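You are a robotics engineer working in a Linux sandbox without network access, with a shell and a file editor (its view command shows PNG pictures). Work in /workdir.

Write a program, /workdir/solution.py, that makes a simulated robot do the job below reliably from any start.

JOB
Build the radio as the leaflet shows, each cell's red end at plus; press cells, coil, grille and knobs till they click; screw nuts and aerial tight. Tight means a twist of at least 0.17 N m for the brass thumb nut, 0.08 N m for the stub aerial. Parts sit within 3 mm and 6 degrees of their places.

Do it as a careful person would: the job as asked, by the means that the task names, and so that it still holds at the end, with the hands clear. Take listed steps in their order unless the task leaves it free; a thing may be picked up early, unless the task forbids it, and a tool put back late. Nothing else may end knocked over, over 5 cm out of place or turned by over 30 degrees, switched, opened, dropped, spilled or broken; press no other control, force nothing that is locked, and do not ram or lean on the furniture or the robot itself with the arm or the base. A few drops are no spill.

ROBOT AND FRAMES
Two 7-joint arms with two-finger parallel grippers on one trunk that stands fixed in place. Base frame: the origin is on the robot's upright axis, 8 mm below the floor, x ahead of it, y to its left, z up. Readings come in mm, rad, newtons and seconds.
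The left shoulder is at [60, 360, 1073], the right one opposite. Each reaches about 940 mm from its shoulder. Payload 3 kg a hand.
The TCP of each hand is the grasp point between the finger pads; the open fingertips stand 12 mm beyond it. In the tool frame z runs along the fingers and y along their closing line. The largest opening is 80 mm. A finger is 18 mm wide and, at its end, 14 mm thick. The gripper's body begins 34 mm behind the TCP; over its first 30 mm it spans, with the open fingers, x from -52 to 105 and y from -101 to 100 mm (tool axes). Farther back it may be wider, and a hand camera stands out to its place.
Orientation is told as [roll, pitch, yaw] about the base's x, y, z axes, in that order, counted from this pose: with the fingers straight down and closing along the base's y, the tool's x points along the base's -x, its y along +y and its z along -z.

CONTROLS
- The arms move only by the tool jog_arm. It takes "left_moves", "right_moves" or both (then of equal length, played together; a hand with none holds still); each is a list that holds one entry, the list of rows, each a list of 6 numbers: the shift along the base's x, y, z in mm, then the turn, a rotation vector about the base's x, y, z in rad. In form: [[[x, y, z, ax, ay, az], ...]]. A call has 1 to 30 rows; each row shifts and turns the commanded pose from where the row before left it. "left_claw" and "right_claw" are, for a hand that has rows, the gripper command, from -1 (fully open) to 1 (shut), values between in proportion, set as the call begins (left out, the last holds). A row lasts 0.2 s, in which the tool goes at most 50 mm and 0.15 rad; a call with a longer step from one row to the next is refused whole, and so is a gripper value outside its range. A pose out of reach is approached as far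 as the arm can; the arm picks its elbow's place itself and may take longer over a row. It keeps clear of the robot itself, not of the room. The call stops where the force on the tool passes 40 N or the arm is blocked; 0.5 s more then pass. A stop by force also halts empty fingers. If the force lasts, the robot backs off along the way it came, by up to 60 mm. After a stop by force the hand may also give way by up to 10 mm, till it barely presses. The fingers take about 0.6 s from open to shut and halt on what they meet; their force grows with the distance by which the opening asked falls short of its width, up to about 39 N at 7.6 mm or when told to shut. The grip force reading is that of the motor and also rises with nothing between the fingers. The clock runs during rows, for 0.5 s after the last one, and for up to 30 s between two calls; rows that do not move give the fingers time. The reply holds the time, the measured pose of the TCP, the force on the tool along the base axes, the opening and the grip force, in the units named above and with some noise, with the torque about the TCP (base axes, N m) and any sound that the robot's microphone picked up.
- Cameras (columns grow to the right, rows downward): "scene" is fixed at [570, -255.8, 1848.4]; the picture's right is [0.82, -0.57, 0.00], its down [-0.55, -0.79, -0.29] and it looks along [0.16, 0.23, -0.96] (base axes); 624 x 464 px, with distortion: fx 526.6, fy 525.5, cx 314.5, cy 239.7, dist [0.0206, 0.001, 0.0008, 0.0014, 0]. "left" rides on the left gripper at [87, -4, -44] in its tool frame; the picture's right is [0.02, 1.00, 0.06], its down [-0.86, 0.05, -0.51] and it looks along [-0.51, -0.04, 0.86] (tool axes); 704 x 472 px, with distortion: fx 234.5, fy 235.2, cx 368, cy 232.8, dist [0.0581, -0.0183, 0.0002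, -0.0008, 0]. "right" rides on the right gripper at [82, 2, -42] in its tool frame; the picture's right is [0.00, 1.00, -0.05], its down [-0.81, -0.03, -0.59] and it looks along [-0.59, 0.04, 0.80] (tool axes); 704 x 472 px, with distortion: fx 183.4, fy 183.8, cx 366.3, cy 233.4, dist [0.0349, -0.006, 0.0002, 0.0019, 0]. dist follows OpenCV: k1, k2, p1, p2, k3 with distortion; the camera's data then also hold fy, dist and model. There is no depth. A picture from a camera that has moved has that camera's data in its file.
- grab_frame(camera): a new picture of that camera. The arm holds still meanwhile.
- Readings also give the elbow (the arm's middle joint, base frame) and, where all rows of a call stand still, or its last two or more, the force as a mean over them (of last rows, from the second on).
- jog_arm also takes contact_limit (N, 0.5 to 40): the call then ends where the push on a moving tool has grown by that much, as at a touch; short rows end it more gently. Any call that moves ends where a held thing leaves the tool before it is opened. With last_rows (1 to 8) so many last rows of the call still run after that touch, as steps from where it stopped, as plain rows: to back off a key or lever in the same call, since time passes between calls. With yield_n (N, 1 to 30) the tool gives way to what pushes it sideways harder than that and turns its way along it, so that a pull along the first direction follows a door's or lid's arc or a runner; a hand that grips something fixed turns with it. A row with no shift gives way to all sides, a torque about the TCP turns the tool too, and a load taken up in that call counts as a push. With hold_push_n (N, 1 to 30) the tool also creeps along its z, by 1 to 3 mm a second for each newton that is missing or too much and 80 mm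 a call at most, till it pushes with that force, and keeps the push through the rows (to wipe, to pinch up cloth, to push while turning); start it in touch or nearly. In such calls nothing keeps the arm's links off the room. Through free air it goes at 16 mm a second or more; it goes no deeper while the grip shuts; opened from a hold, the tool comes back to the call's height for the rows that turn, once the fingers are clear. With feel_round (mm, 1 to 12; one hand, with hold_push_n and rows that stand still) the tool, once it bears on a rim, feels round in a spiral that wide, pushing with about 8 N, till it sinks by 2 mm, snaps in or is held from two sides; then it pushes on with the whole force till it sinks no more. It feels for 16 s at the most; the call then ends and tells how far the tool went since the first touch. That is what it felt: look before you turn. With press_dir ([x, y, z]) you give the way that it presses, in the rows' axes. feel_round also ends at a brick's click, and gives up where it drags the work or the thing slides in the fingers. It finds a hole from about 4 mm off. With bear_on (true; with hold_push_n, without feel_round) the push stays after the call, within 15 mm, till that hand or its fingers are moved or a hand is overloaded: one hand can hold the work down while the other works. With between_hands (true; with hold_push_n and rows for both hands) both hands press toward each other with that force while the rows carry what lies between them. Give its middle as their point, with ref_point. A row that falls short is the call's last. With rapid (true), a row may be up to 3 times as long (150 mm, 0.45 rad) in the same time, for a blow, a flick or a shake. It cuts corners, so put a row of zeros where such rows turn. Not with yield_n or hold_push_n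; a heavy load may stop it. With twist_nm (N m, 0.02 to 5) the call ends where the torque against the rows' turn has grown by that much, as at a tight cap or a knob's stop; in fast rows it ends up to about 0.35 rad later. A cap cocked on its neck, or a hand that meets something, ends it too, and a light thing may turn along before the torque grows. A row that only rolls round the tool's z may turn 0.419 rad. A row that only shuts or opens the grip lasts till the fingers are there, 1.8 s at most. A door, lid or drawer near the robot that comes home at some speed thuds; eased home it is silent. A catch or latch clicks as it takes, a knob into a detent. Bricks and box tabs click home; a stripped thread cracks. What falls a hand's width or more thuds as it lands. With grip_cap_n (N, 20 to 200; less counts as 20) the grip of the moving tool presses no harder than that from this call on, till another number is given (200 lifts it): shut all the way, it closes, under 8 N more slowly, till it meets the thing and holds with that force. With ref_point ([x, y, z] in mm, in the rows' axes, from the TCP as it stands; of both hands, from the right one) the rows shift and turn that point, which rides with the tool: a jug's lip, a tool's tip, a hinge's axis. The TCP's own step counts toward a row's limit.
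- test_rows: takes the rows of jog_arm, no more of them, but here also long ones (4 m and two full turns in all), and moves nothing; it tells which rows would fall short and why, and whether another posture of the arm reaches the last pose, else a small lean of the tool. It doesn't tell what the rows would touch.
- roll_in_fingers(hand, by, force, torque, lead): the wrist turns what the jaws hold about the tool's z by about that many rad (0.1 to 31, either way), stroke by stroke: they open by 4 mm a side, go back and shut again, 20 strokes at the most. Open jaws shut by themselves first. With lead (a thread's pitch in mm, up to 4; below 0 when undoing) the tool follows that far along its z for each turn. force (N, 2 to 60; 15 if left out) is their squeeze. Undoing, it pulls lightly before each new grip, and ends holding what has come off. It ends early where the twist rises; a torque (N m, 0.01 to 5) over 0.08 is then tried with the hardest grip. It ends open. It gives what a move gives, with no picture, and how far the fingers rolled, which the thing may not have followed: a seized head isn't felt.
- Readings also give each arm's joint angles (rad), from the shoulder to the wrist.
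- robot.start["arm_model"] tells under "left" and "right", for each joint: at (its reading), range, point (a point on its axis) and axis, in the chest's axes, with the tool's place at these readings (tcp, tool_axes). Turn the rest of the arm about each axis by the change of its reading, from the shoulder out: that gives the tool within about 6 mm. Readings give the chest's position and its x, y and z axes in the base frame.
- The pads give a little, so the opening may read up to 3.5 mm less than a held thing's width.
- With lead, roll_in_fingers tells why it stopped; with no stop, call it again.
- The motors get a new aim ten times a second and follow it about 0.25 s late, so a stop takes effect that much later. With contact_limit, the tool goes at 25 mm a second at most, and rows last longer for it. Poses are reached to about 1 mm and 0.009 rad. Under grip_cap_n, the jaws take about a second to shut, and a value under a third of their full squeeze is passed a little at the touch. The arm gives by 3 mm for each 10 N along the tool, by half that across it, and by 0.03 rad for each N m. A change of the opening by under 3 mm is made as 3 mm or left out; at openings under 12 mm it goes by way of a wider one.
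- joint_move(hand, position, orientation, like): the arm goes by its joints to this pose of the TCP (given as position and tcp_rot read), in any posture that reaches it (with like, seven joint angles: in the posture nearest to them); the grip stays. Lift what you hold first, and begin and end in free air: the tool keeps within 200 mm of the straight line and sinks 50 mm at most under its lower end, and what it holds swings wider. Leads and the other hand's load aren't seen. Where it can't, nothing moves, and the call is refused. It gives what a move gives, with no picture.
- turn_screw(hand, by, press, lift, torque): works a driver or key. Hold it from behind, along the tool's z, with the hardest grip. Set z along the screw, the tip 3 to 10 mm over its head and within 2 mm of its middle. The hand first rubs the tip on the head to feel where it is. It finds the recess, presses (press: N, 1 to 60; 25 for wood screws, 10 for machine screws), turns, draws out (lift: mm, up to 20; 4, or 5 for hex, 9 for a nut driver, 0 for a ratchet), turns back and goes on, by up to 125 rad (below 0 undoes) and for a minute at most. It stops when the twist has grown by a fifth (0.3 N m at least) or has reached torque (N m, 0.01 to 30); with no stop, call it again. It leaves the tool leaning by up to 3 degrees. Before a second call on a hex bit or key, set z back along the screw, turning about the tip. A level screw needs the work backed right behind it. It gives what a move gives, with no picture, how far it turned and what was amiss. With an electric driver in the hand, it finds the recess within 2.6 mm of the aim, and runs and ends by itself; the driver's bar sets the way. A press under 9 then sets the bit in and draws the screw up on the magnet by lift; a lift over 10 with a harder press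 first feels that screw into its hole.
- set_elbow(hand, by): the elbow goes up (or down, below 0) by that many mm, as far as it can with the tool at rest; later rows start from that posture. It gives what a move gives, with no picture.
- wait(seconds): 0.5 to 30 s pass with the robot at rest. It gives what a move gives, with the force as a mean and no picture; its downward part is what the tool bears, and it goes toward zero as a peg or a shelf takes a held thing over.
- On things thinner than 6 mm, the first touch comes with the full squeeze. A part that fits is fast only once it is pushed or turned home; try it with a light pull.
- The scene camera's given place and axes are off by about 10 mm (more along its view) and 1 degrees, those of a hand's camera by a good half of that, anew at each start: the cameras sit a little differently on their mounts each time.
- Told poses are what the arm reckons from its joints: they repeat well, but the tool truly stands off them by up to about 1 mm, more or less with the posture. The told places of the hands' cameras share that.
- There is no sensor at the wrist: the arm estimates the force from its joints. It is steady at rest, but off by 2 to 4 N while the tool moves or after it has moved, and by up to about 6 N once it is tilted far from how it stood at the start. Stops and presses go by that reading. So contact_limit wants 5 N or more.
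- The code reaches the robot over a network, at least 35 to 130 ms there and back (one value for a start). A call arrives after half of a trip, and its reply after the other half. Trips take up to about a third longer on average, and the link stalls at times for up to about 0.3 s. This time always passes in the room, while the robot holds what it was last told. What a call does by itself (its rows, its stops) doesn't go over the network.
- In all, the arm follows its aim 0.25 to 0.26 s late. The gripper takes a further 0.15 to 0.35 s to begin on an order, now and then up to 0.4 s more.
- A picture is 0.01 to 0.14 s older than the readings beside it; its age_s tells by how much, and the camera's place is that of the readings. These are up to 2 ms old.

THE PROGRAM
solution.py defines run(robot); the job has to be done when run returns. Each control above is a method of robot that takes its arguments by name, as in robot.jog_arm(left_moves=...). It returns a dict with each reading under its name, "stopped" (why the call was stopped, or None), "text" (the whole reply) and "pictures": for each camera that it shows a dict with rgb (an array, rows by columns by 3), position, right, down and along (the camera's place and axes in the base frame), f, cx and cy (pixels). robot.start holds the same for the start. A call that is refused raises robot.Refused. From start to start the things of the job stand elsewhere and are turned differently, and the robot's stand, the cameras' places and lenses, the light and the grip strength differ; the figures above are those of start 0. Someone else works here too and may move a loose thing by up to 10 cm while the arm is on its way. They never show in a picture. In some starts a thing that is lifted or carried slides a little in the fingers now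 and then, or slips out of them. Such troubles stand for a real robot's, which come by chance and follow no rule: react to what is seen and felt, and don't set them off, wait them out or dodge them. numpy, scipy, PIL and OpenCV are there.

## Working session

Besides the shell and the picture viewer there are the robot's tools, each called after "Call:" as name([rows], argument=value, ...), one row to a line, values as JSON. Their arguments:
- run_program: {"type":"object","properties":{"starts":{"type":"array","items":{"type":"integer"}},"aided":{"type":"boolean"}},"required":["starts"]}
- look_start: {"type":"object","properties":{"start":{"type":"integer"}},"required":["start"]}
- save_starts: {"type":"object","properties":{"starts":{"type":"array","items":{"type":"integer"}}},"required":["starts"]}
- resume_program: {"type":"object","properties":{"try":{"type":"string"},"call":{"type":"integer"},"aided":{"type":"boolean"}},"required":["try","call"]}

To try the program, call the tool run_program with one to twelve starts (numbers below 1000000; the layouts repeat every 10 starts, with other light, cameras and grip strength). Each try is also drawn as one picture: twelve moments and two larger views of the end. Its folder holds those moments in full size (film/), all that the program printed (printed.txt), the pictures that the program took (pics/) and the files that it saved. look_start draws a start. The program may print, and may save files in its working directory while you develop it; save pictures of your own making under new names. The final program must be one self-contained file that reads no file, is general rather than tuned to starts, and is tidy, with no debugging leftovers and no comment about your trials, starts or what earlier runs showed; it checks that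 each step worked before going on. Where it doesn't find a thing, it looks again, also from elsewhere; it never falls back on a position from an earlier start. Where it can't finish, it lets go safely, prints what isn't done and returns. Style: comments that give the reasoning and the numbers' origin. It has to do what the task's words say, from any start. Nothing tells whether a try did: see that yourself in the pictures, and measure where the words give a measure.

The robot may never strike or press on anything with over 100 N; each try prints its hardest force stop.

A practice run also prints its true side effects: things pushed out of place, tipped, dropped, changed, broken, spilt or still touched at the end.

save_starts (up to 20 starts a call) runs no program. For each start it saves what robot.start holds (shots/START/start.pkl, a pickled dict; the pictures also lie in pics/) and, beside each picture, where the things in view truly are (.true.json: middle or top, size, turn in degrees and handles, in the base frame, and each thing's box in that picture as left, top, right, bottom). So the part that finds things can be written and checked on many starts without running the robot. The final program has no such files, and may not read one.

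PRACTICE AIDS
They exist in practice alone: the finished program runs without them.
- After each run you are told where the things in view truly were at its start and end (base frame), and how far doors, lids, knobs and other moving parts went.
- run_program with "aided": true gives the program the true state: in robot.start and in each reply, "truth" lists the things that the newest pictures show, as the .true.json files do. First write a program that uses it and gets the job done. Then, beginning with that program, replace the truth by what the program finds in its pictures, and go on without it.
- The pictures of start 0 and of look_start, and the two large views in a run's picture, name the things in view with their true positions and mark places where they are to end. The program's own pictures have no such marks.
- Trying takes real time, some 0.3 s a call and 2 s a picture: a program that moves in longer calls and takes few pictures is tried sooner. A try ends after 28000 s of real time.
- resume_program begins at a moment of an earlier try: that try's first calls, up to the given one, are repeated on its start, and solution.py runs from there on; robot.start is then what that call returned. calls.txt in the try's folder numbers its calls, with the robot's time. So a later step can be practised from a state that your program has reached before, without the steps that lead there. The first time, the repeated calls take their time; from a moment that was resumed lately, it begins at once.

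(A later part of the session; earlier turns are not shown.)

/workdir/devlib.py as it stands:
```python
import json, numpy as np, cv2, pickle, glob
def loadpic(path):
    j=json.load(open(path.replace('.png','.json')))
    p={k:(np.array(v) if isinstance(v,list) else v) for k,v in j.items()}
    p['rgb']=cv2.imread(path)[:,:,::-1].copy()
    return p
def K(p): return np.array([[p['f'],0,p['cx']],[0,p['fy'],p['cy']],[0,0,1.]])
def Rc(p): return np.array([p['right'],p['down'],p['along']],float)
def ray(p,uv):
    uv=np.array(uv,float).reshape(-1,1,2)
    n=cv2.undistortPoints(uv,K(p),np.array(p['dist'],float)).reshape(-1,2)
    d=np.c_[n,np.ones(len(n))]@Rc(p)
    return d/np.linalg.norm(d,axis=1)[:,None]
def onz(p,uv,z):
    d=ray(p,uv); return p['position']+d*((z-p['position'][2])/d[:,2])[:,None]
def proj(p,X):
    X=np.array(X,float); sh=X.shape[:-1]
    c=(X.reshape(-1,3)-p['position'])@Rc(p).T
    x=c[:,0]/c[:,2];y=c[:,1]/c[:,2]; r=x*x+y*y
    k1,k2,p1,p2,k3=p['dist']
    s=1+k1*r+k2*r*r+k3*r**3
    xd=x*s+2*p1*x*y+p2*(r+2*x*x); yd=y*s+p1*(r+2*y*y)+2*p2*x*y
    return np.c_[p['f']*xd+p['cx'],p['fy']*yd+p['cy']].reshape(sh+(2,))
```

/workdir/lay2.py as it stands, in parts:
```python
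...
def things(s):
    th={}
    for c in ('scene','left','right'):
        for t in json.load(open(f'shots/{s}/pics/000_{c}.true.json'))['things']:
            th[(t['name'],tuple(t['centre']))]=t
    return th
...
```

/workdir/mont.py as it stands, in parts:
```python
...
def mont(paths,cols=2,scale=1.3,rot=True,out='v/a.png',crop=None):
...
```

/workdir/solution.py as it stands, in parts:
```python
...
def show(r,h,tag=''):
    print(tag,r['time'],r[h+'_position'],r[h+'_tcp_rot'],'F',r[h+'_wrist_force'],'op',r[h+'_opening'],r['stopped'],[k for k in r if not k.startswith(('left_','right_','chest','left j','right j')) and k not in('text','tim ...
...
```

View /workdir/v/a.png

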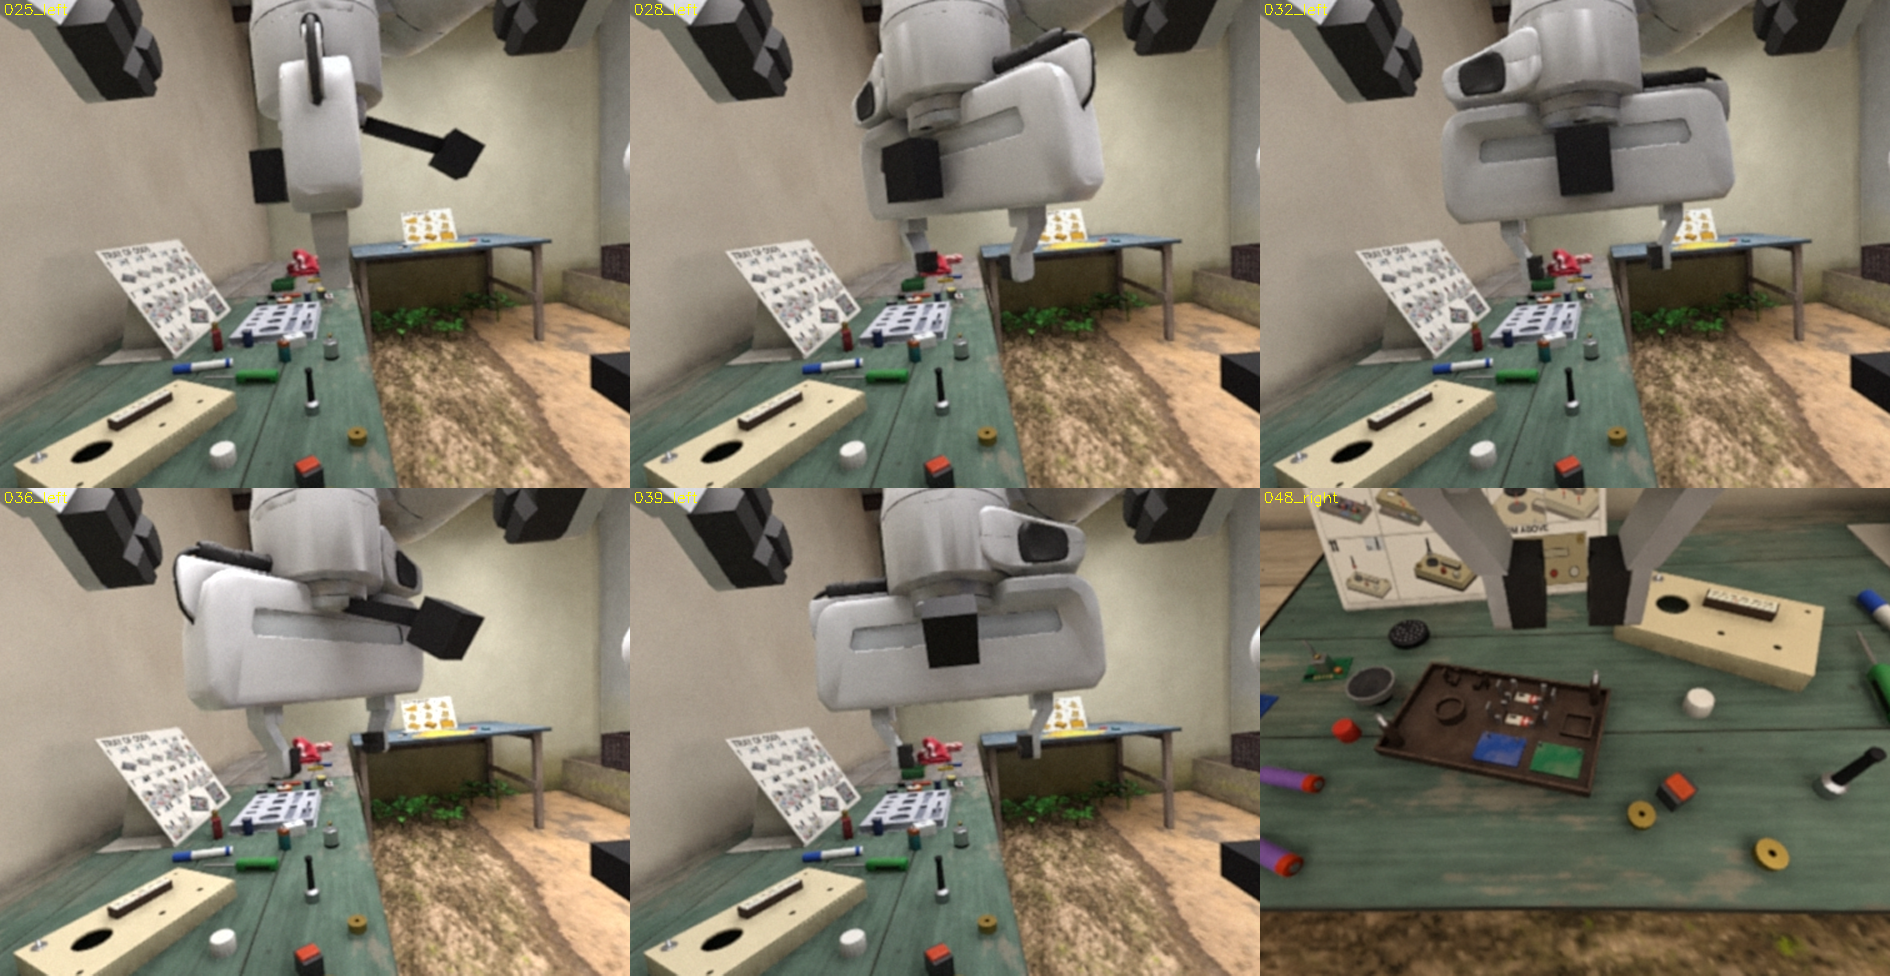

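```bash
cd /workdir
mkdir -p src; cat > src/p1_geom.py <<'E'
import itertools
import re

import cv2
import numpy as np
from scipy.spatial.transform import Rotation

# ---------------------------------------------------------------- frames
# Lengths are in mm, angles in rad, forces in N. A pose is a 4 x 4 matrix.

UP = np.array([0.0, 0.0, 1.0])


def frame(xyz=(0, 0, 0), turn=(0, 0, 0)):
    """The pose at xyz, turned by a rotation vector."""
    pose = np.eye(4)
    pose[:3, :3] = cv2.Rodrigues(np.array(turn, float))[0]
    pose[:3, 3] = xyz
    return pose


def flat(x, y, z, yaw=0.0):
    """A level pose."""
    return frame((x, y, z), (0, 0, yaw))


def inv(pose):
    back = np.eye(4)
    back[:3, :3] = pose[:3, :3].T
    back[:3, 3] = -pose[:3, :3].T @ pose[:3, 3]
    return back


def apply(pose, points):
    return np.asarray(points, float) @ pose[:3, :3].T + pose[:3, 3]


def raised(pose, height):
    return frame((0, 0, height)) @ pose


def yaw_of(pose):
    return float(np.arctan2(pose[1, 0], pose[0, 0]))


def turn_between(start, end):
    """The rotation vector, in base axes, that takes one pose's axes to the other's."""
    return Rotation.from_matrix(end[:3, :3] @ start[:3, :3].T).as_rotvec()


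def wrap(angle, period=2 * np.pi):
    return (angle + period / 2) % period - period / 2


def length(vectors):
    return np.linalg.norm(vectors, axis=-1)


def unit(vectors):
    return vectors / (length(vectors)[..., None] + 1e-12)


def spaced(low, high, step):
    """Middles of equal pieces, each about a step long."""
    count = max(1, int(round((high - low) / step)))
    return low + (np.arange(count) + 0.5) * (high - low) / count


# ---------------------------------------------------------------- solids


class Solid:
    """A box, or a round body about its z, with its foot on z = 0 of its own frame.

    size is the half width along x and y; a round body's size is its radius at foot and top.
    paint names the colour of side and top. edges tells which edges show well in pictures:
    t the top ones, s the upright ones or a round body's outline, f those at the foot, and
    n only the near half of the top (a hole, whose far wall blurs its rim).
    """

    def __init__(self, pose, size, height, is_round, paint, edges):
        self.pose, self.back = pose, inv(pose)
        self.size, self.height = np.array(size, float), float(height)
        self.is_round, self.edges = is_round, edges
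        self.paint = paint if isinstance(paint, tuple) else (paint, paint)
        self.middle = apply(pose, (0, 0, height / 2))
        self.radius = np.hypot(max(size) if is_round else np.hypot(*size), height / 2)

    def rim(self, level, step):
        """Points round the foot (level 0) or top (level 1), with their outward directions."""
        if self.is_round:
            radius = self.size[0] + level * (self.size[1] - self.size[0])
            angles = spaced(0, 2 * np.pi, min(0.6, step / radius))
            outward = np.c_[np.cos(angles), np.sin(angles), 0 * angles]
            return outward * radius + UP * level * self.height, outward
        points, outward = [], []
        for axis, sign in itertools.product((0, 1), (-1, 1)):
            # Blur rounds off the corners, so the last 0.8 mm of an edge is left out.
            reach = max(self.size[1 - axis] - 0.8, 0.01)
            along = spaced(-reach, reach, step)
            normal = np.eye(3)[axis] * sign
            points.append(normal * self.size[axis] + np.outer(along, np.eye(3)[1 - axis]))
            outward.append(np.tile(normal, (len(along), 1)))
        return np.vstack(points) + UP * level * self.height, np.vstack(outward)

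    def edge_points(self, eye, step):
        """Points on the edges as seen from eye, and the edges' directions there."""
        eye = apply(self.back, eye)
        points, ways = [np.zeros((0, 3))], [np.zeros((0, 3))]
        for code, level in (("t", 1), ("f", 0), ("n", 1)):
            if code in self.edges:
                rim, outward = self.rim(level, step)
                keep = np.sum((eye - rim) * outward, 1) > (-5 if code == "n" else -np.inf)
                points.append(rim[keep])
                ways.append(np.cross(UP, outward[keep]))
        if "s" in self.edges:
            levels = spaced(0.08, 0.92, step / self.height)[:, None]
            for foot, top in self.upright_edges(eye):
                points.append(foot + levels * (top - foot))
                ways.append(np.tile(unit(top - foot), (len(levels), 1)))
        return apply(self.pose, np.vstack(points)), np.vstack(ways) @ self.pose[:3, :3].T

    def upright_edges(self, eye):
        lift = UP * self.height
        if not self.is_round:
            feet = [np.r_[self.size * signs, 0] for signs in itertools.product((-1, 1), repeat=2)]
            return [(foot, foot + lift) for foot in feet]
        # The outline of a cone runs where the view grazes it.
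        widening = (self.size[1] - self.size[0]) / self.height
        graze = (self.size[0] + widening * eye[2]) / (np.hypot(eye[0], eye[1]) + 1e-9)
        if abs(graze) >= 1:
            return []
        angles = np.arctan2(eye[1], eye[0]) + np.arccos(graze) * np.array([-1, 1])
        outward = np.c_[np.cos(angles), np.sin(angles), 0 * angles]
        return [(way * self.size[0], way * self.size[1] + lift) for way in outward]

    def face_points(self, step):
        """Points spread over the faces, and for each whether it lies on the top."""
        wide = (max(self.size),) * 2 if self.is_round else self.size
        grid = np.array([(x, y, 0) for x in spaced(-wide[0], wide[0], step)
                         for y in spaced(-wide[1], wide[1], step)])
        foot, top = grid, grid + UP * self.height
        if self.is_round:
            foot, top = foot[length(grid) < self.size[0]], top[length(grid) < self.size[1]]
        sides = [self.rim(level, step)[0] for level in spaced(0, 1, step / max(self.height, 1))]
        points = np.vstack([top, foot] + sides) if self.height > 0.5 else top
        return apply(self.pose, points), np.arange(len(points)) < len(top)

    def blocks(self, eye, points, margin=-0.2):
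        """Whether the solid, grown by margin, stands between eye and each point."""
        start = apply(self.back, eye) - UP * self.height / 2
        way = (points - eye) @ self.pose[:3, :3] + 1e-9
        half = np.r_[self.size, self.height / 2] + margin
        if self.is_round:
            half[:2] = self.size.min() + margin
        if half.min() <= 0:
            return np.zeros(len(points), bool)
        first, second = (-half - start) / way, (half - start) / way
        enter, leave = np.minimum(first, second), np.maximum(first, second)
        if self.is_round:
            square = np.sum(way[:, :2] ** 2, 1)
            nearest = -(way[:, :2] @ start[:2]) / square
            room = nearest ** 2 - (start[:2] @ start[:2] - half[0] ** 2) / square
            chord = np.where(room > 0, np.sqrt(np.abs(room)), -1.0)
            enter[:, :2], leave[:, :2] = (nearest - chord)[:, None], (nearest + chord)[:, None]
        return np.maximum(enter.max(1), 0) < np.minimum(leave.min(1), 1)

    def distance(self, points):
        """How far each point lies outside the solid (below 0: inside)."""
        local = apply(self.back, points)
        upward = np.abs(local[:, 2] - self.height / 2) - self.height / 2
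        if self.is_round:
            beyond = np.c_[length(local[:, :2]) - self.size.max(), upward]
        else:
            beyond = np.c_[np.abs(local[:, :2]) - self.size, upward]
        return length(np.maximum(beyond, 0)) + np.minimum(beyond.max(1), 0)


def box(x, y, wide, deep, foot, top, paint=None, edges=""):
    return Solid(frame((x, y, foot)), (wide / 2, deep / 2), top - foot, False, paint, edges)


def disc(x, y, diameter, foot, top, paint=None, edges=""):
    """An upright round body; with two diameters (foot, top) it is a cone."""
    radii = np.ones(2) * diameter / 2
    return Solid(frame((x, y, foot)), radii, top - foot, True, paint, edges)


def rod(start, end, diameter, paint=None, edges=""):
    """A round body that lies along the x axis."""
    pose = frame((start, 0, 0), (0, np.pi / 2, 0))
    return Solid(pose, (diameter / 2,) * 2, end - start, True, paint, edges)


def hidden(solids, eye, points, margin=-0.2):
    """Whether any of the solids hides each point from eye."""
    covered = np.zeros(len(points), bool)
    sight = unit(points - eye)
    for solid in solids:
        toward = solid.middle - eye
        passing = toward @ toward - (sight @ toward) ** 2
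        near = np.flatnonzero(~covered & (passing < (solid.radius + abs(margin) * 2) ** 2))
        if len(near):
            covered[near] = solid.blocks(eye, points[near], margin)
    return covered
E
cat > src/p2_models.py <<'E'


# ---------------------------------------------------------------- the parts


def back_shell():
    solids = [box(0, 0, 240, 140, 0, 5, "brown", "f")]
    solids += [box(0, y, 240, 4, 5, 16, "brown", "t") for y in (-68, 68)]
    solids += [box(x, 0, 4, 132, 5, 16, "brown", "t") for x in (-118, 118)]
    for x, y in ((-103, -53), (103, 53)):
        solids += [disc(x, y, 12, 5, 42, "brown", "s"), disc(x, y, 6, 42, 57, None, "s")]
    for x, colour, span in ((12, "blue pad", 17), (78, "green pad", 22)):
        solids += [box(x, -37, 52, 36, 5, 8, (None, colour), "t")]
        solids += [disc(x + side * span, -24, 4, 8, 16, None, "s") for side in (-1, 1)]
    for y in (8, 43):
        solids += [box(19, y, 28, 13, 5, 5.2, None, "t")]
        solids += [box(19 + side * 34.5, y, 2, 12, 5, 24.5, None, "t") for side in (-1, 1)]
        solids += [box(19 + along * 19.5, y + side * 11, 6, 3, 5, 20.5, None, "t")
                   for along in (-1, 1) for side in (-1, 1)]
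    solids += [box(-64 + side * 28, 49, 2, 10, 5, 23, None, "t") for side in (-1, 1)]
    solids += [box(-64 + along * 16, 49 + side * 10, 6, 3, 5, 18, None, "t")
               for along in (-1, 1) for side in (-1, 1)]
    solids += [disc(-64, -2, 36, 5, 16, None, "ts"), disc(-64, -2, 29, 16, 16.1, None, "t")]
    solids += [box(90, 13, 36, 32, 5, 11, None, "t"), box(90, 13, 30, 26, 11, 11.1, None, "t")]
    return solids


def front_shell():
    solids = [box(0, 0, 240, 140, 0, 29, "cream", "tsf"), box(19, 20, 90, 20, 29, 44, ("brown", None), "tsf")]
    solids += [disc(-64, -2, 44, 29, 29.1, None, "n")]
    solids += [disc(x, y, d, 29, 29.1, None, "n") for x, y, d in
               ((-103, -53, 8), (103, 53, 8), (12, -37, 9), (78, -37, 9))]
    solids += [disc(-103, 53, 18, 29, 30, None, "t"), disc(-103, 53, 5, 30, 38, None, "s")]
    return solids


def board(colour, span):
    return [box(0, 0, 56, 40, 0, 2, colour, "t"), box(0, 0, 18, 18, 2, 21, "steel", "ts"),
            disc(0, 0, 8, 21, 24, None, ""), disc(0, 0, 6, 24, 47, "steel", "s"),
            disc(20, -10, 8, 2, 8, None, "t"), box(-20, -12, 10, 7, 2, 4, None, "t"),
            disc(-span, 13, 5, 2, 2.1, None, "n"), disc(span, 13, 5, 2, 2.1, None, "n")]


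MODELS = {
    "back": back_shell(),
    "front": front_shell(),
    "coil": [rod(-20, 20, 15, "copper", "stf"), rod(-26, -20, 10, "black", "sf"), rod(20, 26, 10, "black", "st")],
    "cell": [rod(-32.5, 22, 17, "purple", "sf"), rod(22, 32, 17, "red", "stf")],
    "choke": [box(0, 0, 28, 24, 0, 23, "black", "tsf"), box(0, 0, 18, 22, 23, 27, "orange", "tf")],
    "speaker": [disc(0, 0, 28, 0, 14, "black", "sf"), disc(0, 0, (52, 56), 19, 29, "steel", "tsf"),
                disc(0, 0, 50, 29, 29.1, "black", "t")],
    "blue board": board("blue", 17),
    "green board": board("green", 22),
    "nut": [disc(0, 0, 25, 0, 15, "brass", "tsf"), disc(0, 0, 6, 15, 15.1, None, "t")],
    "grille": [disc(0, 0, 42, 0, 6, "black", ""), disc(0, 0, 56, 6, 15, "black", "tsf")],
    "red knob": [disc(0, 0, (24, 22), 0, 18, "red", "tsf")],
    "white knob": [disc(0, 0, (32, 29), 0, 18, "white", "tsf")],
    "aerial": [disc(0, 0, 23, 0, 12, None, "tsf"), disc(0, 0, (22, 13), 12, 17, None, ""), disc(0, 0, 10, 17, 63, "black", "sf"),
               disc(0, 0, 11, 63, 70, "black", "ts")],
}


def gripper(opening):
    """The hand in the tool frame."""
    solids = [box(0, 0, 44, 202, -100, -34), box(-37, 0, 30, 32, -64, -34)]
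    for side in (-1, 1):
        solids += [box(0, side * (opening / 2 + 7), 18, 14, -8, 12),
                   box(0, side * (opening / 2 + 16), 21, 22, -34, -8)]
    return solids
E
cat > src/p3_vision.py <<'E'


# ---------------------------------------------------------------- pictures


class View:
    """A picture of a hand's camera, with the places of camera and tool."""

    def __init__(self, picture, hand, tool, opening, mounts):
        self.hand, self.tool, self.opening, self.mounts = hand, tool, opening, mounts
        self.told = frame(picture["position"])
        axes = np.array([picture["right"], picture["down"], picture["along"]], float)
        self.told[:3, :3] = Rotation.from_matrix(axes.T).as_matrix()
        self.focal = np.array([picture["f"], picture.get("fy", picture["f"])])
        self.centre = np.array([picture["cx"], picture["cy"]])
        self.dist = np.array(picture.get("dist", np.zeros(5)), float)
        self.image = cv2.GaussianBlur(picture["rgb"].astype(np.float32), (0, 0), 0.6)
        self.shape = np.array(self.image.shape[1::-1])
        self.hand_solids = gripper(opening)
        self.others = []  # (solids, pose) of the things known to stand in the picture

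    @property
    def camera(self):
        return self.told @ self.mounts[self.hand]

    def pixels(self, points):
        """Where points, given in the camera's axes, show."""
        depth = np.maximum(points[..., 2], 1.0)
        x, y = np.clip(points[..., 0] / depth, -2.6, 2.6), np.clip(points[..., 1] / depth, -1.9, 1.9)
        k1, k2, p1, p2, k3 = self.dist
        r = x * x + y * y
        stretch = 1 + r * (k1 + r * (k2 + r * k3))
        bent = np.stack([x * stretch + 2 * p1 * x * y + p2 * (r + 2 * x * x),
                         y * stretch + 2 * p2 * x * y + p1 * (r + 2 * y * y)], -1)
        return bent * self.focal + self.centre

    def project(self, points):
        return self.pixels(apply(inv(self.camera), points))

    def on_level(self, pixels, height):
        """Where the rays through these pixels meet a level plane."""
        matrix = np.array([[self.focal[0], 0, self.centre[0]], [0, self.focal[1], self.centre[1]], [0, 0, 1]])
        ideal = cv2.undistortPoints(np.array(pixels, float).reshape(-1, 1, 2), matrix, self.dist)[:, 0]
        rays = np.c_[ideal, np.ones(len(ideal))] @ self.camera[:3, :3].T
        eye = self.camera[:3, 3]
        return eye + rays * ((height - eye[2]) / np.minimum(rays[:, 2], -1e-3))[:, None]

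    def sees(self, points, but=None):
        """Whether points are in the picture and hidden neither by the hand nor by other things."""
        local = apply(inv(self.camera), points)
        pixels = self.pixels(local)
        # The lens formula folds back beyond about 60 degrees off the axis (tangent 1.7).
        seen = (length(local[:, :2]) < 1.7 * local[:, 2]) & np.all((pixels > 6) & (pixels < self.shape - 7), 1)
        # Margins: the hand's outline is rough; an edge close to another thing's is unsafe.
        for solids, pose, margin in [(self.hand_solids, self.tool, 1.5)] + [
                (solids, pose, 0.5) for key, solids, pose in self.others if key != but]:
            back = inv(pose)
            seen[seen] = ~hidden(solids, apply(back, self.camera[:3, 3]), apply(back, points[seen]), margin)
        return seen

    def sample(self, pixels, image=None):
        image = self.image if image is None else image
        count = pixels.size // 2
        # OpenCV takes at most 32767 points in a row, so they are laid out in a block.
        block = np.resize(pixels.astype(np.float32), (count // 1024 + 1, 1024, 2))
        values = cv2.remap(image, block, None, cv2.INTER_LINEAR, borderMode=cv2.BORDER_REPLICATE)
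        return values.reshape((-1,) + image.shape[2:])[:count].reshape(pixels.shape[:-1] + image.shape[2:])


# ---------------------------------------------------------------- fitting models to edges


class Outline:
    """The edges of a model that one view should show, and the edges found near them."""

    def __init__(self, view, solids, pose, key=None):
        self.view = view
        eye = apply(inv(pose), view.camera[:3, 3])
        step = max(1.2, 2.5 * length(eye) / view.focal[0])  # a point every 2.5 pixels
        parts = [solid.edge_points(eye, step) for solid in solids if solid.edges]
        self.points, self.ways = (np.vstack(column) for column in zip(*parts))
        self.owner = np.concatenate([[i] * len(part[0]) for i, part in enumerate(parts)])
        keep = ~hidden(solids, eye, self.points)
        keep[keep] = view.sees(apply(pose, self.points[keep]), key)
        # An edge that is seen end on has no direction in the picture.
        keep &= np.abs(np.sum(unit(self.points - eye) * self.ways, 1)) < 0.95
        self.points, self.ways, self.owner = self.points[keep], self.ways[keep], self.owner[keep]

    def pixels(self, in_camera):
        return self.view.pixels(apply(in_camera, self.points))

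    def profile(self, in_camera, reach):
        """Samples the change of colour across each edge, reach pixels to both sides."""
        self.start = self.pixels(in_camera)
        along = unit(self.view.pixels(apply(in_camera, self.points + 0.1 * self.ways)) - self.start)
        self.across = along[:, ::-1] * (1, -1)
        offsets = np.arange(-np.ceil(reach) - 1, np.ceil(reach) + 1.1, 0.5)
        line = self.start[:, None] + offsets[:, None] * self.across[:, None]
        colour = sum(self.view.sample(line + shift * along[:, None]) for shift in (-1.2, 0, 1.2)) / 3
        change = colour[:, 2:] - colour[:, :-2]
        self.offsets, self.change = offsets[1:-1], length(change)
        # An edge counts fully once it is well over the grain (2 grey levels a pixel) plus
        # 5 % of the brightness, which is about what the bench's streaks reach.
        self.floor = 2 + 0.05 * length(colour.mean(1))[:, None]

    def match(self, in_camera, reach):
        """Picks for each point the best edge near it."""
        self.profile(in_camera, reach)
        before, here, after = self.change[:, :-2], self.change[:, 1:-1], self.change[:, 2:]
        offsets = self.offsets[1:-1] + 0.25 * (after - before) / np.maximum(2 * here - before - after, 1e-6)
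        strength = np.where((here >= before) & (here > after), here ** 2 / (here ** 2 + self.floor ** 2), 0)
        merit = strength * np.sqrt(here) * np.exp(-0.5 * np.clip(offsets / (0.6 * reach), -9, 9) ** 2)
        best = (np.arange(len(merit)), merit.argmax(1))
        self.weight = strength[best]
        self.miss = np.where(self.weight > 0, offsets[best], 0)

    def shifts(self, in_camera):
        return np.sum((self.pixels(in_camera) - self.start) * self.across, 1)


def fit_edges(outlines, placer, spreads, values, reaches):
    """Moves values until the outlines lie on the pictures' edges.

    placer(values) gives the model's pose in each outline's camera; spreads tell how far each
    value may plausibly be from 0. Returns the values and the share of the edges found there.
    """
    spreads, values = np.array(spreads, float), np.array(values, float)
    for reach in reaches:
        for outline, pose in zip(outlines, placer(values)):
            outline.match(pose, reach)
        slopes = np.array([np.concatenate([outline.shifts(pose) for outline, pose in
                                           zip(outlines, placer(values + nudge))]) * 1e3
                           for nudge in np.diag(spreads * 1e-3)]).T
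        miss = np.concatenate([outline.miss for outline in outlines])
        weight = np.concatenate([outline.weight for outline in outlines])
        step = np.zeros(len(values))
        for width in (0.6 * reach, 0.4 * reach, 0.3 * reach, 0.3 * reach):
            trust = weight / (1 + ((miss - slopes @ step) / width) ** 2)
            step = np.linalg.solve(slopes.T @ (slopes * trust[:, None]) + np.eye(len(values)),
                                   slopes.T @ (trust * miss) - values / spreads)
        values = values + step * spreads
    support = weight * (np.abs(miss - slopes @ step) < 1.0)
    return values, float(support.sum() / (len(support) + 3))
E
cat > eng.py <<'E'
import glob,json,os
_src=''.join(open(f).read() for f in sorted(glob.glob('/workdir/src/p[1-4]*.py')))
exec(compile(_src,'src','exec'))
import devlib
R0=np.diag([-1.,1,-1])
def told_mount(start,h):
    import pickle
    d=pickle.load(open(f'/workdir/shots/{start}/start.pkl','rb'))
    T=frame(d[h+'_position']);T[:3,:3]=Rotation.from_euler('xyz',d[h+'_tcp_rot']).as_matrix()@R0
    return inv(T)@View(d['pictures'][h],h,T,80,{}).told
def loadview(path,start,mounts,opening=80):
    h=path[:-4].split('_')[-1]; p=devlib.loadpic(path)
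    v=View(p,h,None,opening,mounts); v.tool=v.told@inv(told_mount(start,h)); v.name=path.split('/')[-1][:-4]; return v
def draw(v,items,scale=3,pad=25,rot=True):
    """items: list of (solids,pose); crop round them"""
    px=[Outline(v,s,p).pixels(inv(v.camera)@p) for s,p in items]; A=np.vstack(px)
    if not len(A): A=np.array([[300,200],[400,300.]])
    lo=np.maximum(A.min(0)-pad,0).astype(int);hi=np.minimum(A.max(0)+pad,v.shape).astype(int)
    im=np.clip(v.image[lo[1]:hi[1],lo[0]:hi[0],::-1]*1.25,0,255).astype(np.uint8)
    if scale>20: scale=scale/max(hi-lo)
    im=cv2.resize(im,None,fx=scale,fy=scale,interpolation=cv2.INTER_CUBIC)
    for q in np.vstack(px):
        c=((q-lo+.5)*scale-.5); cv2.circle(im,tuple((c*16).astype(int)),12,(0,255,255),-1,cv2.LINE_AA,4)
    return cv2.rotate(im,cv2.ROTATE_180) if rot else im
E
cat > geo1.py <<'E'
from eng import *; from lay2 import things; from mont import mont
NAME={'radio back shell':'back','red choke':'choke','round radio speaker':'speaker','blue radio board':'blue board','green radio board':'green board','radio front shell':'front','copper aerial coil':'coil','purple laptop cell':'cell','brass thumb nut':'nut','black speaker grille':'grille','red radio knob':'red knob','white radio knob':'white knob','stub aerial':'aerial'}
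def truth(s):
    out=[]
    for t in things(s).values():
        k=NAME.get(t['name'])
        if k: out.append((k,flat(*t['centre'][:2],t['foot_top_z'][0]+{'cell':8.5,'coil':7.5}.get(k,0),np.radians(t['yaw']))))
    return out
if __name__=='__main__':
    mounts={'right':frame((-5.1,4.1,-1.2),(-.0053,-.0042,-.0046)),'left':np.eye(4)}
    V=[loadview(p,10,mounts) for p in sorted(glob.glob('runs/004_start10/pics/*.png'))[3:]]
    T=truth(10); S=T[0][1]
    VR=V[:5]
    x=np.zeros(10)
    def placer(x): return [inv(v.camera@frame(x[4:7],x[7:]))@S@flat(*x[:4]) for v in VR]
    for it in range(2):
        O=[Outline(v,MODELS['back'],S@flat(*x[:4])) for v in VR]
        x,sup=fit_edges(O,placer,[5,5,5,.05,5,5,5,.01,.01,.01],x,(4,3,2,2,1.5)); print(np.round(x,4),sup)
    mounts['right']=mounts['right']@frame(x[4:7],x[7:]); S=S@flat(*x[:4])
    mont([draw(v,[(MODELS['back'],S)],900,10) for v in (VR[1],VR[4])],2,1,rot=False)
E
python3 geo1.py
```

```text
[-0.418  -0.3997 -0.2469  0.0032  1.5535 -1.5288  1.6258 -0.0059 -0.0105
  0.006 ] 0.5395177602767944
[-0.6659 -0.4999  0.9271  0.0045  1.0725 -0.1948  1.238  -0.0036 -0.0077
  0.0063] 0.5532323122024536
```

View /workdir/v/a.png

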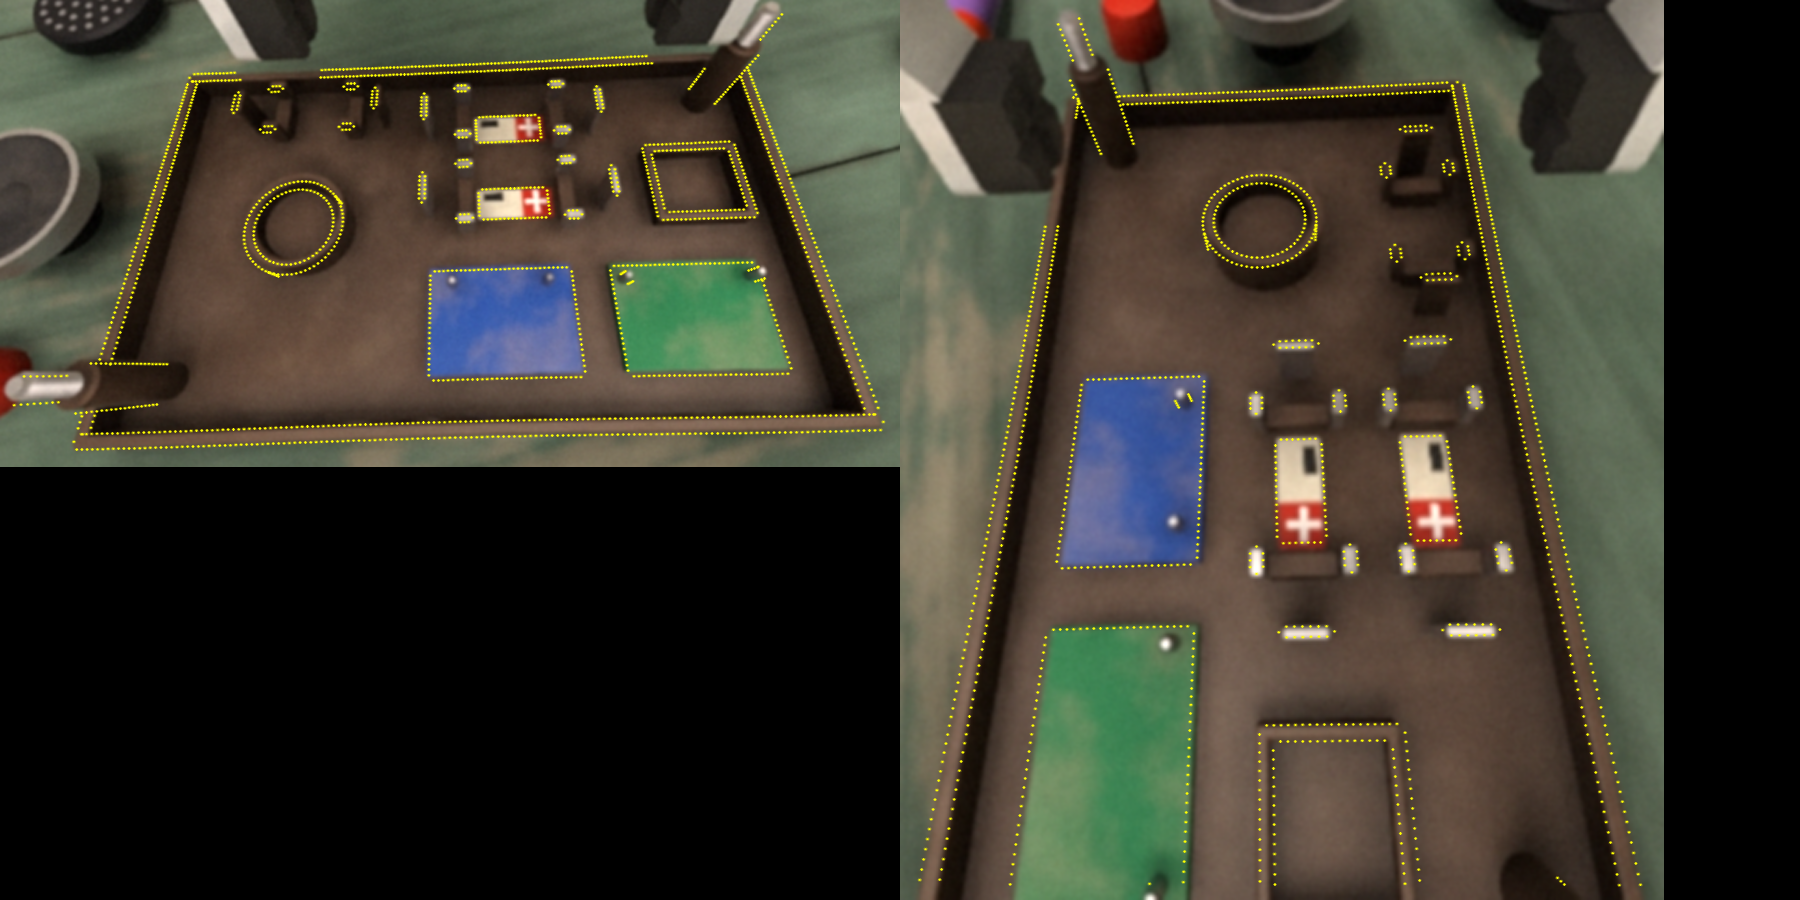

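```bash
cd /workdir; cat > src/p4_motion.py <<'E'


# ---------------------------------------------------------------- arms

SIDE = {"left": 1, "right": -1}
SHOULDER = {hand: np.array([60.0, 360.0 * side, 1073.0]) for hand, side in SIDE.items()}
FINGERS_DOWN = np.diag([-1.0, 1.0, -1.0, 1.0])
# From the arm model: the wrist lies 207 mm behind the TCP and 88 mm aside, and at most 719 mm
# from the shoulder. Exact work stays further inside, since a straight arm feels forces badly.
WRIST_BACK, WRIST_ASIDE = 207.0, 88.0
FULL_STRETCH, EASY_STRETCH = 715.0, 704.0
# The last joint runs from -3.65 to 2.08 rad; 0.2 rad is kept in hand at both ends.
TWIST_MIDDLE, TWIST_RANGE = -0.785, 2.66
STILL = [0.0] * 6


def tool_pose(xyz, heading, lean=0.0):
    """The hand with its camera looking toward heading and the fingers leaning that way."""
    return flat(*xyz, heading) @ frame(turn=(0, -lean, 0)) @ FINGERS_DOWN


def heading_of(tool):
    return float(np.arctan2(-tool[0, 1], tool[1, 1]))


def bearing(hand, point):
    return float(np.arctan2(point[1] - SHOULDER[hand][1], point[0] - SHOULDER[hand][0]))


def twist_of(hand, tool):
    """About what the last joint reads at this pose, counted from the middle of its range."""
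    return wrap(SIDE[hand] * (heading_of(tool) - bearing(hand, tool[:3, 3])) - TWIST_MIDDLE)


def wrist_of(hand, tool):
    axis = tool[:3, 2]
    joint = tool[:3, 3] - WRIST_BACK * axis
    outward = joint - SHOULDER[hand]
    return joint - WRIST_ASIDE * unit(outward - axis * (outward @ axis))


def stretch_of(hand, tool):
    return length(wrist_of(hand, tool) - SHOULDER[hand])


def in_reach(hand, tool, stretch=EASY_STRETCH):
    return 330 < stretch_of(hand, tool) < stretch and abs(twist_of(hand, tool)) < TWIST_RANGE


def path_between(hand, start, end, step, swing=0.14):
    """Poses along a straight line, with the hand turning the way its last joint allows."""
    before, after = heading_of(start), heading_of(end)
    turn = (SIDE[hand] * (twist_of(hand, end) - twist_of(hand, start))
            + bearing(hand, end[:3, 3]) - bearing(hand, start[:3, 3]))
    if abs(wrap(after - before)) < 0.3:
        turn = wrap(after - before)
    lean = turn_between(flat(0, 0, 0, -before) @ start, flat(0, 0, 0, -after) @ end)
    shift = end[:3, 3] - start[:3, 3]
    count = int(np.ceil(max(length(shift) / step, (abs(turn) + length(lean)) / swing, 1e-6)))
    poses = []
    for share in np.arange(1, count + 1) / count:
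        pose = flat(0, 0, 0, before + share * turn) @ frame(turn=share * lean) @ flat(0, 0, 0, -before) @ start
        pose[:3, 3] = start[:3, 3] + share * shift
        poses.append(pose)
    return poses


class Arms:
    """Both arms with their cameras. Rows count from the commanded pose, so that is kept."""

    def __init__(self, robot):
        self.robot = robot
        self.state = robot.start
        self.aim = {hand: self.pose(hand) for hand in SIDE}
        self.mounts = {hand: np.eye(4) for hand in SIDE}  # true camera in the told camera's axes
        self.heard = ""

    def pose(self, hand):
        pose = frame(self.state[hand + "_position"])
        pose[:3, :3] = Rotation.from_euler("xyz", self.state[hand + "_tcp_rot"]).as_matrix()
        return pose @ FINGERS_DOWN

    def opening(self, hand):
        return self.state[hand + "_opening"]

    def force(self, hand):
        return np.array(self.state[hand + "_wrist_force"])

    def call(self, control, **arguments):
        reply = getattr(self.robot, control)(**arguments)
        if "left_position" in reply:
            self.state = reply
        self.heard += reply["text"]
        return reply

    def jog(self, hand, poses, **options):
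        """Runs the hand through these poses, a row each. Returns why it stopped, or None."""
        for first in range(0, len(poses), 30):
            rows, last = [], self.aim[hand]
            for pose in poses[first:first + 30]:
                rows.append([float(value) for value in np.r_[pose[:3, 3] - last[:3, 3], turn_between(last, pose)]])
                last = pose
            reply = self.call("jog_arm", **{hand + "_moves": [rows]}, **options)
            stop = reply["stopped"] or ("out of reach" if "out of reach" in reply["text"] else None)
            self.aim[hand] = self.pose(hand) if stop or "hold_push_n" in options else last
            if stop:
                return stop
        return None

    def move(self, hand, *goals, step=45.0, **options):
        poses, last = [], self.aim[hand]
        for goal in goals:
            poses += path_between(hand, last, goal, step)
            last = goal
        return self.jog(hand, poses, **options)

    def settle(self, hand, goal, within=0.35):
        """Brings the measured pose close to goal; the joints move in steps of up to 1 mm."""
        for _ in range(5):
            now = self.pose(hand)
            miss, turn = goal[:3, 3] - now[:3, 3], turn_between(now, goal)
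            if length(miss[:2]) < within and abs(miss[2]) < 1.0 and length(turn) < 0.012:
                break
            aim = frame(turn=0.5 * turn) @ self.aim[hand]
            aim[:3, 3] = self.aim[hand][:3, 3] + 0.8 * miss
            if self.jog(hand, path_between(hand, self.aim[hand], aim, 20) + [aim]):
                break

    def set_opening(self, hand, opening):
        """Opens or shuts the fingers; a row that does nothing else lasts till they are there."""
        self.jog(hand, [self.aim[hand]], **{hand + "_claw": float(np.clip(1 - opening / 40, -1, 1))})
        return self.opening(hand)

    def look(self, hand):
        # A picture is up to 0.14 s older than the readings, so the arm has to be at rest first.
        self.jog(hand, [self.aim[hand]])
        picture = self.call("grab_frame", camera=hand)["pictures"][hand]
        return View(picture, hand, self.pose(hand), self.opening(hand), self.mounts)
E
cat > devrun.py <<'E'


# ---- dev only
import pickle, json
NAME={'radio back shell':'back','red choke':'choke','round radio speaker':'speaker','blue radio board':'blue board','green radio board':'green board','radio front shell':'front','copper aerial coil':'coil','purple laptop cell':'cell','brass thumb nut':'nut','black speaker grille':'grille','red radio knob':'red knob','white radio knob':'white knob','stub aerial':'aerial'}
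def truth_of(reply):
    out=[]; T=reply['truth']
    if isinstance(T,dict): T=T['things']
    for t in T:
        k=NAME.get(t['name'])
        if k: out.append((k,flat(*t['centre'][:2],t['foot_top_z'][0]+{'cell':8.5,'coil':7.5}.get(k,0),np.radians(t['yaw']))))
    return out
def brief(r,h,tag=''):
    print(tag,r['time'],r[h+'_position'],r[h+'_tcp_rot'],'F',r[h+'_wrist_force'],'T',r[h+'_ft_torque'],'op',r[h+'_opening'],r['stopped'],[l for l in r['text'].split('\n') if not re.match(r'(left_|right_|chest|left j|right j|time)',l)])
E
cat > ex1.py <<'E'
def run(robot):
    A=Arms(robot); D=np.radians; T=truth_of(robot.start); print([k for k,_ in T])
    cam={h:apply(inv(A.pose(h)),robot.start['pictures'][h]['position']) for h in SIDE}
    def view(h,target,dist,elev,az,lean):
        t=tool_pose((0,0,0),az,lean)
        d=np.array([np.cos(az)*np.cos(elev),np.sin(az)*np.cos(elev),-np.sin(elev)])
        t[:3,3]=np.array(target)-dist*d-t[:3,:3]@cam[h]
        if not in_reach(h,t,712) or t[2,3]<815: print('skip',h,target,t[:3,3]); return
        up=A.aim[h].copy(); far=abs(wrap(heading_of(up)-az))>.3
        if far and up[2,3]<850: A.move(h,raised(up,30),raised(t,30),t)
        else: A.move(h,t)
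        v=A.look(h); print(h,np.round(t[:3,3]),np.round(A.pose(h)[:3,3]-t[:3,3],1))
    S=T[0][1]; y0=yaw_of(S)+np.pi/2
    P={k:p for k,p in T}
    for h in ('right','left'):
        A.move('left' if h=='right' else 'right',tool_pose((500,-450*SIDE[h],1000),0))
        for loc,dist,el,az in (((0,0),190,65,0),((0,0),190,65,80),((0,0),190,65,-80),((0,-20),200,75,-150*SIDE[h]),((-64,20),135,65,0),((20,20),135,65,0),((80,0),135,65,0),
              ((-64,20),135,65,-90),((20,20),135,65,90),((45,-30),135,65,-90),((20,-10),150,40,0),((-64,20),150,40,90*SIDE[h]*-1)):
            view(h,apply(S,(*loc,10)),dist,D(el),y0+D(az),D(max(0,55-el)))
        for k,p in T[1:]:
            if (p[1,3]>0)!=(h=='left'): continue
            b=bearing(h,p[:3,3]); c=p[:3,3]+(0,0,10 if k!='aerial' else 30)
            if k=='front':
                for loc,dist,el,az,l in (((0,0),210,50,0,20),((-60,0),160,50,-20,25),((60,0),160,50,20,20),((0,0),210,50,50,10),((0,0),210,50,-50,10),((0,-40),170,35,0,25)):
                    view(h,apply(p,(*loc,29)),dist,D(el),b+D(az),D(l))
            else:
                for el,az,l in ((65,0,10),(50,60,10),(50,-60,10),(30,0,25)): view(h,c,125 if el>40 else 150,D(el),b+D(az),D(l))
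        A.move(h,tool_pose((500,450*SIDE[h],1000),0))
E
cat > build.sh <<'E'
#!/bin/bash
# build.sh [extra files]: concatenates the sources into solution.py
cd /workdir; cat src/p*.py "$@" > solution.py; python3 -m py_compile solution.py
E
chmod +x build.sh; ./build.sh devrun.py ex1.py
```

```text
(no output)
```

Call:
run_program(starts=[20020], aided=true)

```text
start 20020: the program ran to its end; ended at 234 s after 184 calls; force stops 0; side effects: none; picture: runs/007_start20020/film.png
truly, at the start (base frame, mm): radio back shell middle [747.0, -40.0, 766.0], turned -104.0 degrees; red choke middle [652.0, -223.0, 751.0], turned 122.0 degrees; round radio speaker middle [793.0, 118.0, 752.0], turned -81.0 degrees; blue radio board middle [784.0, 282.0, 762.0], turned -101.0 degrees; green radio board middle [846.0, 207.0, 762.0], turned -83.0 degrees; radio front shell middle [901.0, -325.0, 759.0], turned -118.0 degrees; copper aerial coil middle [645.0, 253.0, 745.0], turned -68.0 degrees; purple laptop cell middle [600.0, 155.0, 746.0], turned -112.0 degrees; purple laptop cell middle [675.0, 170.0, 746.0], turned -102.0 degrees; brass thumb nut middle [629.0, -186.0, 745.0], turned -92.0 degrees; brass thumb nut middle [594.0, -290.0, 745.0], turned -104.0 degrees; black speaker grille middle [906.0, 108.0, 745.0], turned -114.0 degrees; red radio knob middle [736.0, 136.0, 746.0], turned -97.0 degrees; white radio knob middle [766.0, -273.0, 746.0], turned -51.0 degrees; stub aerial middle [658.0, -370.0, 772.0], turned -116.0 degrees
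truly, at the end (base frame, mm): radio back shell middle [747.0, -40.0, 766.0], turned -104.0 degrees; red choke middle [652.0, -223.0, 751.0], turned 122.0 degrees; round radio speaker middle [793.0, 118.0, 752.0], turned -81.0 degrees; blue radio board middle [784.0, 282.0, 762.0], turned -101.0 degrees; green radio board middle [846.0, 207.0, 762.0], turned -83.0 degrees; radio front shell middle [901.0, -325.0, 759.0], turned -118.0 degrees; copper aerial coil middle [645.0, 253.0, 745.0], turned -68.0 degrees; purple laptop cell middle [600.0, 155.0, 746.0], turned -112.0 degrees; purple laptop cell middle [675.0, 170.0, 746.0], turned -102.0 degrees; brass thumb nut middle [629.0, -186.0, 745.0], turned -92.0 degrees; brass thumb nut middle [594.0, -290.0, 745.0], turned -104.0 degrees; black speaker grille middle [906.0, 108.0, 745.0], turned -114.0 degrees; red radio knob middle [736.0, 136.0, 746.0], turned -97.0 degrees; white radio knob middle [766.0, -273.0, 746.0], turned -51.0 degrees; stub aerial middle [658.0, -370.0, 772.0], turned -116.0 degrees; round silver motor middle [631.0, -574.0, 764.0], turned -84.0 degrees
.2]
right [ 669. -361.  836.] [ 2.1  0.2 -0.5]
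right [ 660. -384.  836.] [ 2.  -0.7 -0.8]
right [ 626. -375.  840.] [ 2.  -0.2 -1.1]
left [752. -37. 875.] [ 0.4 -0.3  0.1]
left [745. -34. 875.] [ 0.4 -0.  -0.2]
skip left [747. -40. 747.] [750.59037046 -44.56409977 875.49847954]
left [697. -48. 896.] [-1.1 -1.6 -0.6]
skip left [781.88891584  17.26048857 747.        ] [809.5606961   14.38053202 825.65155125]
skip left [761.56747661 -64.24435244 747.        ] [789.23925687 -67.12430899 825.65155125]
skip left [ 727.64624835 -117.6236581   747.        ] [ 755.3180286  -120.50361465  825.65155125]
skip left [781.88891584  17.26048857 747.        ] [779.00895929 -10.41129168 825.65155125]
skip left [761.56747661 -64.24435244 747.        ] [764.44743316 -36.57257219 825.65155125]
left [ 704. -104.  826.] [-1.  -1.4 -1.3]
left [712. -48. 823.] [-0.6 -0.9 -1.4]
left [791.  38. 823.] [-0.2 -1.2 -1.1]
left [830. 110. 832.] [-0.1 -1.9 -1.7]
skip left [793. 118. 747.] [798.281061   127.93590958 814.41009241]
skip left [793. 118. 747.] [798.9642196  108.45851223 814.41009241]
left [761. 133. 818.] [ 0.1 -1.6 -2.1]
left [822. 282. 832.] [-0.4 -1.5 -2.2]
skip left [784. 282. 747.] [787.07689972 292.82333555 814.41009241]
skip left [784. 282. 747.] [791.83483368 273.9236589  814.41009241]
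left [750. 290. 818.] [-0.4 -1.5 -1.9]
skip left [846. 207. 747.] [884.11955656 203.55298175 831.9430104 ]
skip left [846. 207. 747.] [849.98394597 217.52331121 814.41009241]
skip left [846. 207. 747.] [853.12148186 198.28814597 814.41009241]
left [813. 217. 818.] [-0.2 -1.6 -2.1]
left [683. 250. 839.] [ 0.2 -1.6 -2.4]
left [649. 264. 822.] [-0.4 -1.5 -2.5]
left [652. 244. 822.] [-0.1 -2.1 -2.3]
left [612. 263. 826.] [-1.1 -1.7 -1.5]
left [637. 145. 840.] [-1.2 -1.5 -1.9]
left [606. 165. 823.] [-1.1 -2.  -1.9]
left [606. 145. 823.] [-0.8 -1.7 -1.8]
left [569. 171. 827.] [-0.9 -2.2 -1.8]
left [713. 162. 840.] [-0.7 -1.7 -2.2]
left [680. 180. 823.] [-1.2 -1.2 -1.9]
left [681. 161. 823.] [-1.4 -2.  -2.1]
left [643. 184. 827.] [-0.7 -2.4 -1.7]
skip left [906. 108. 747.] [943.60473558 100.86793233 831.9430104 ]
skip left [906. 108. 747.] [910.98691481 118.08675295 814.41009241]
skip left [906. 108. 747.] [912.24192689  98.63782861 814.41009241]
left [874. 122. 818.] [-0.5 -2.6 -1.8]
left [773. 128. 832.] [-0.6 -2.3 -2.1]
skip left [736. 136. 747.] [741.29190262 145.93013953 814.41009241]
skip left [736. 136. 747.] [741.95380178 126.45200813 814.41009241]
left [704. 151. 818.] [ 0.1 -2.7 -1.7]
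```

```bash
cd /workdir; ls runs; ls runs/*20020/pics/*.png | wc -l; grep -c skip runs/*20020/printed.txt
```

```text
002_start1
003_start10
004_start10
006_start10
007_start20020
63
22
```

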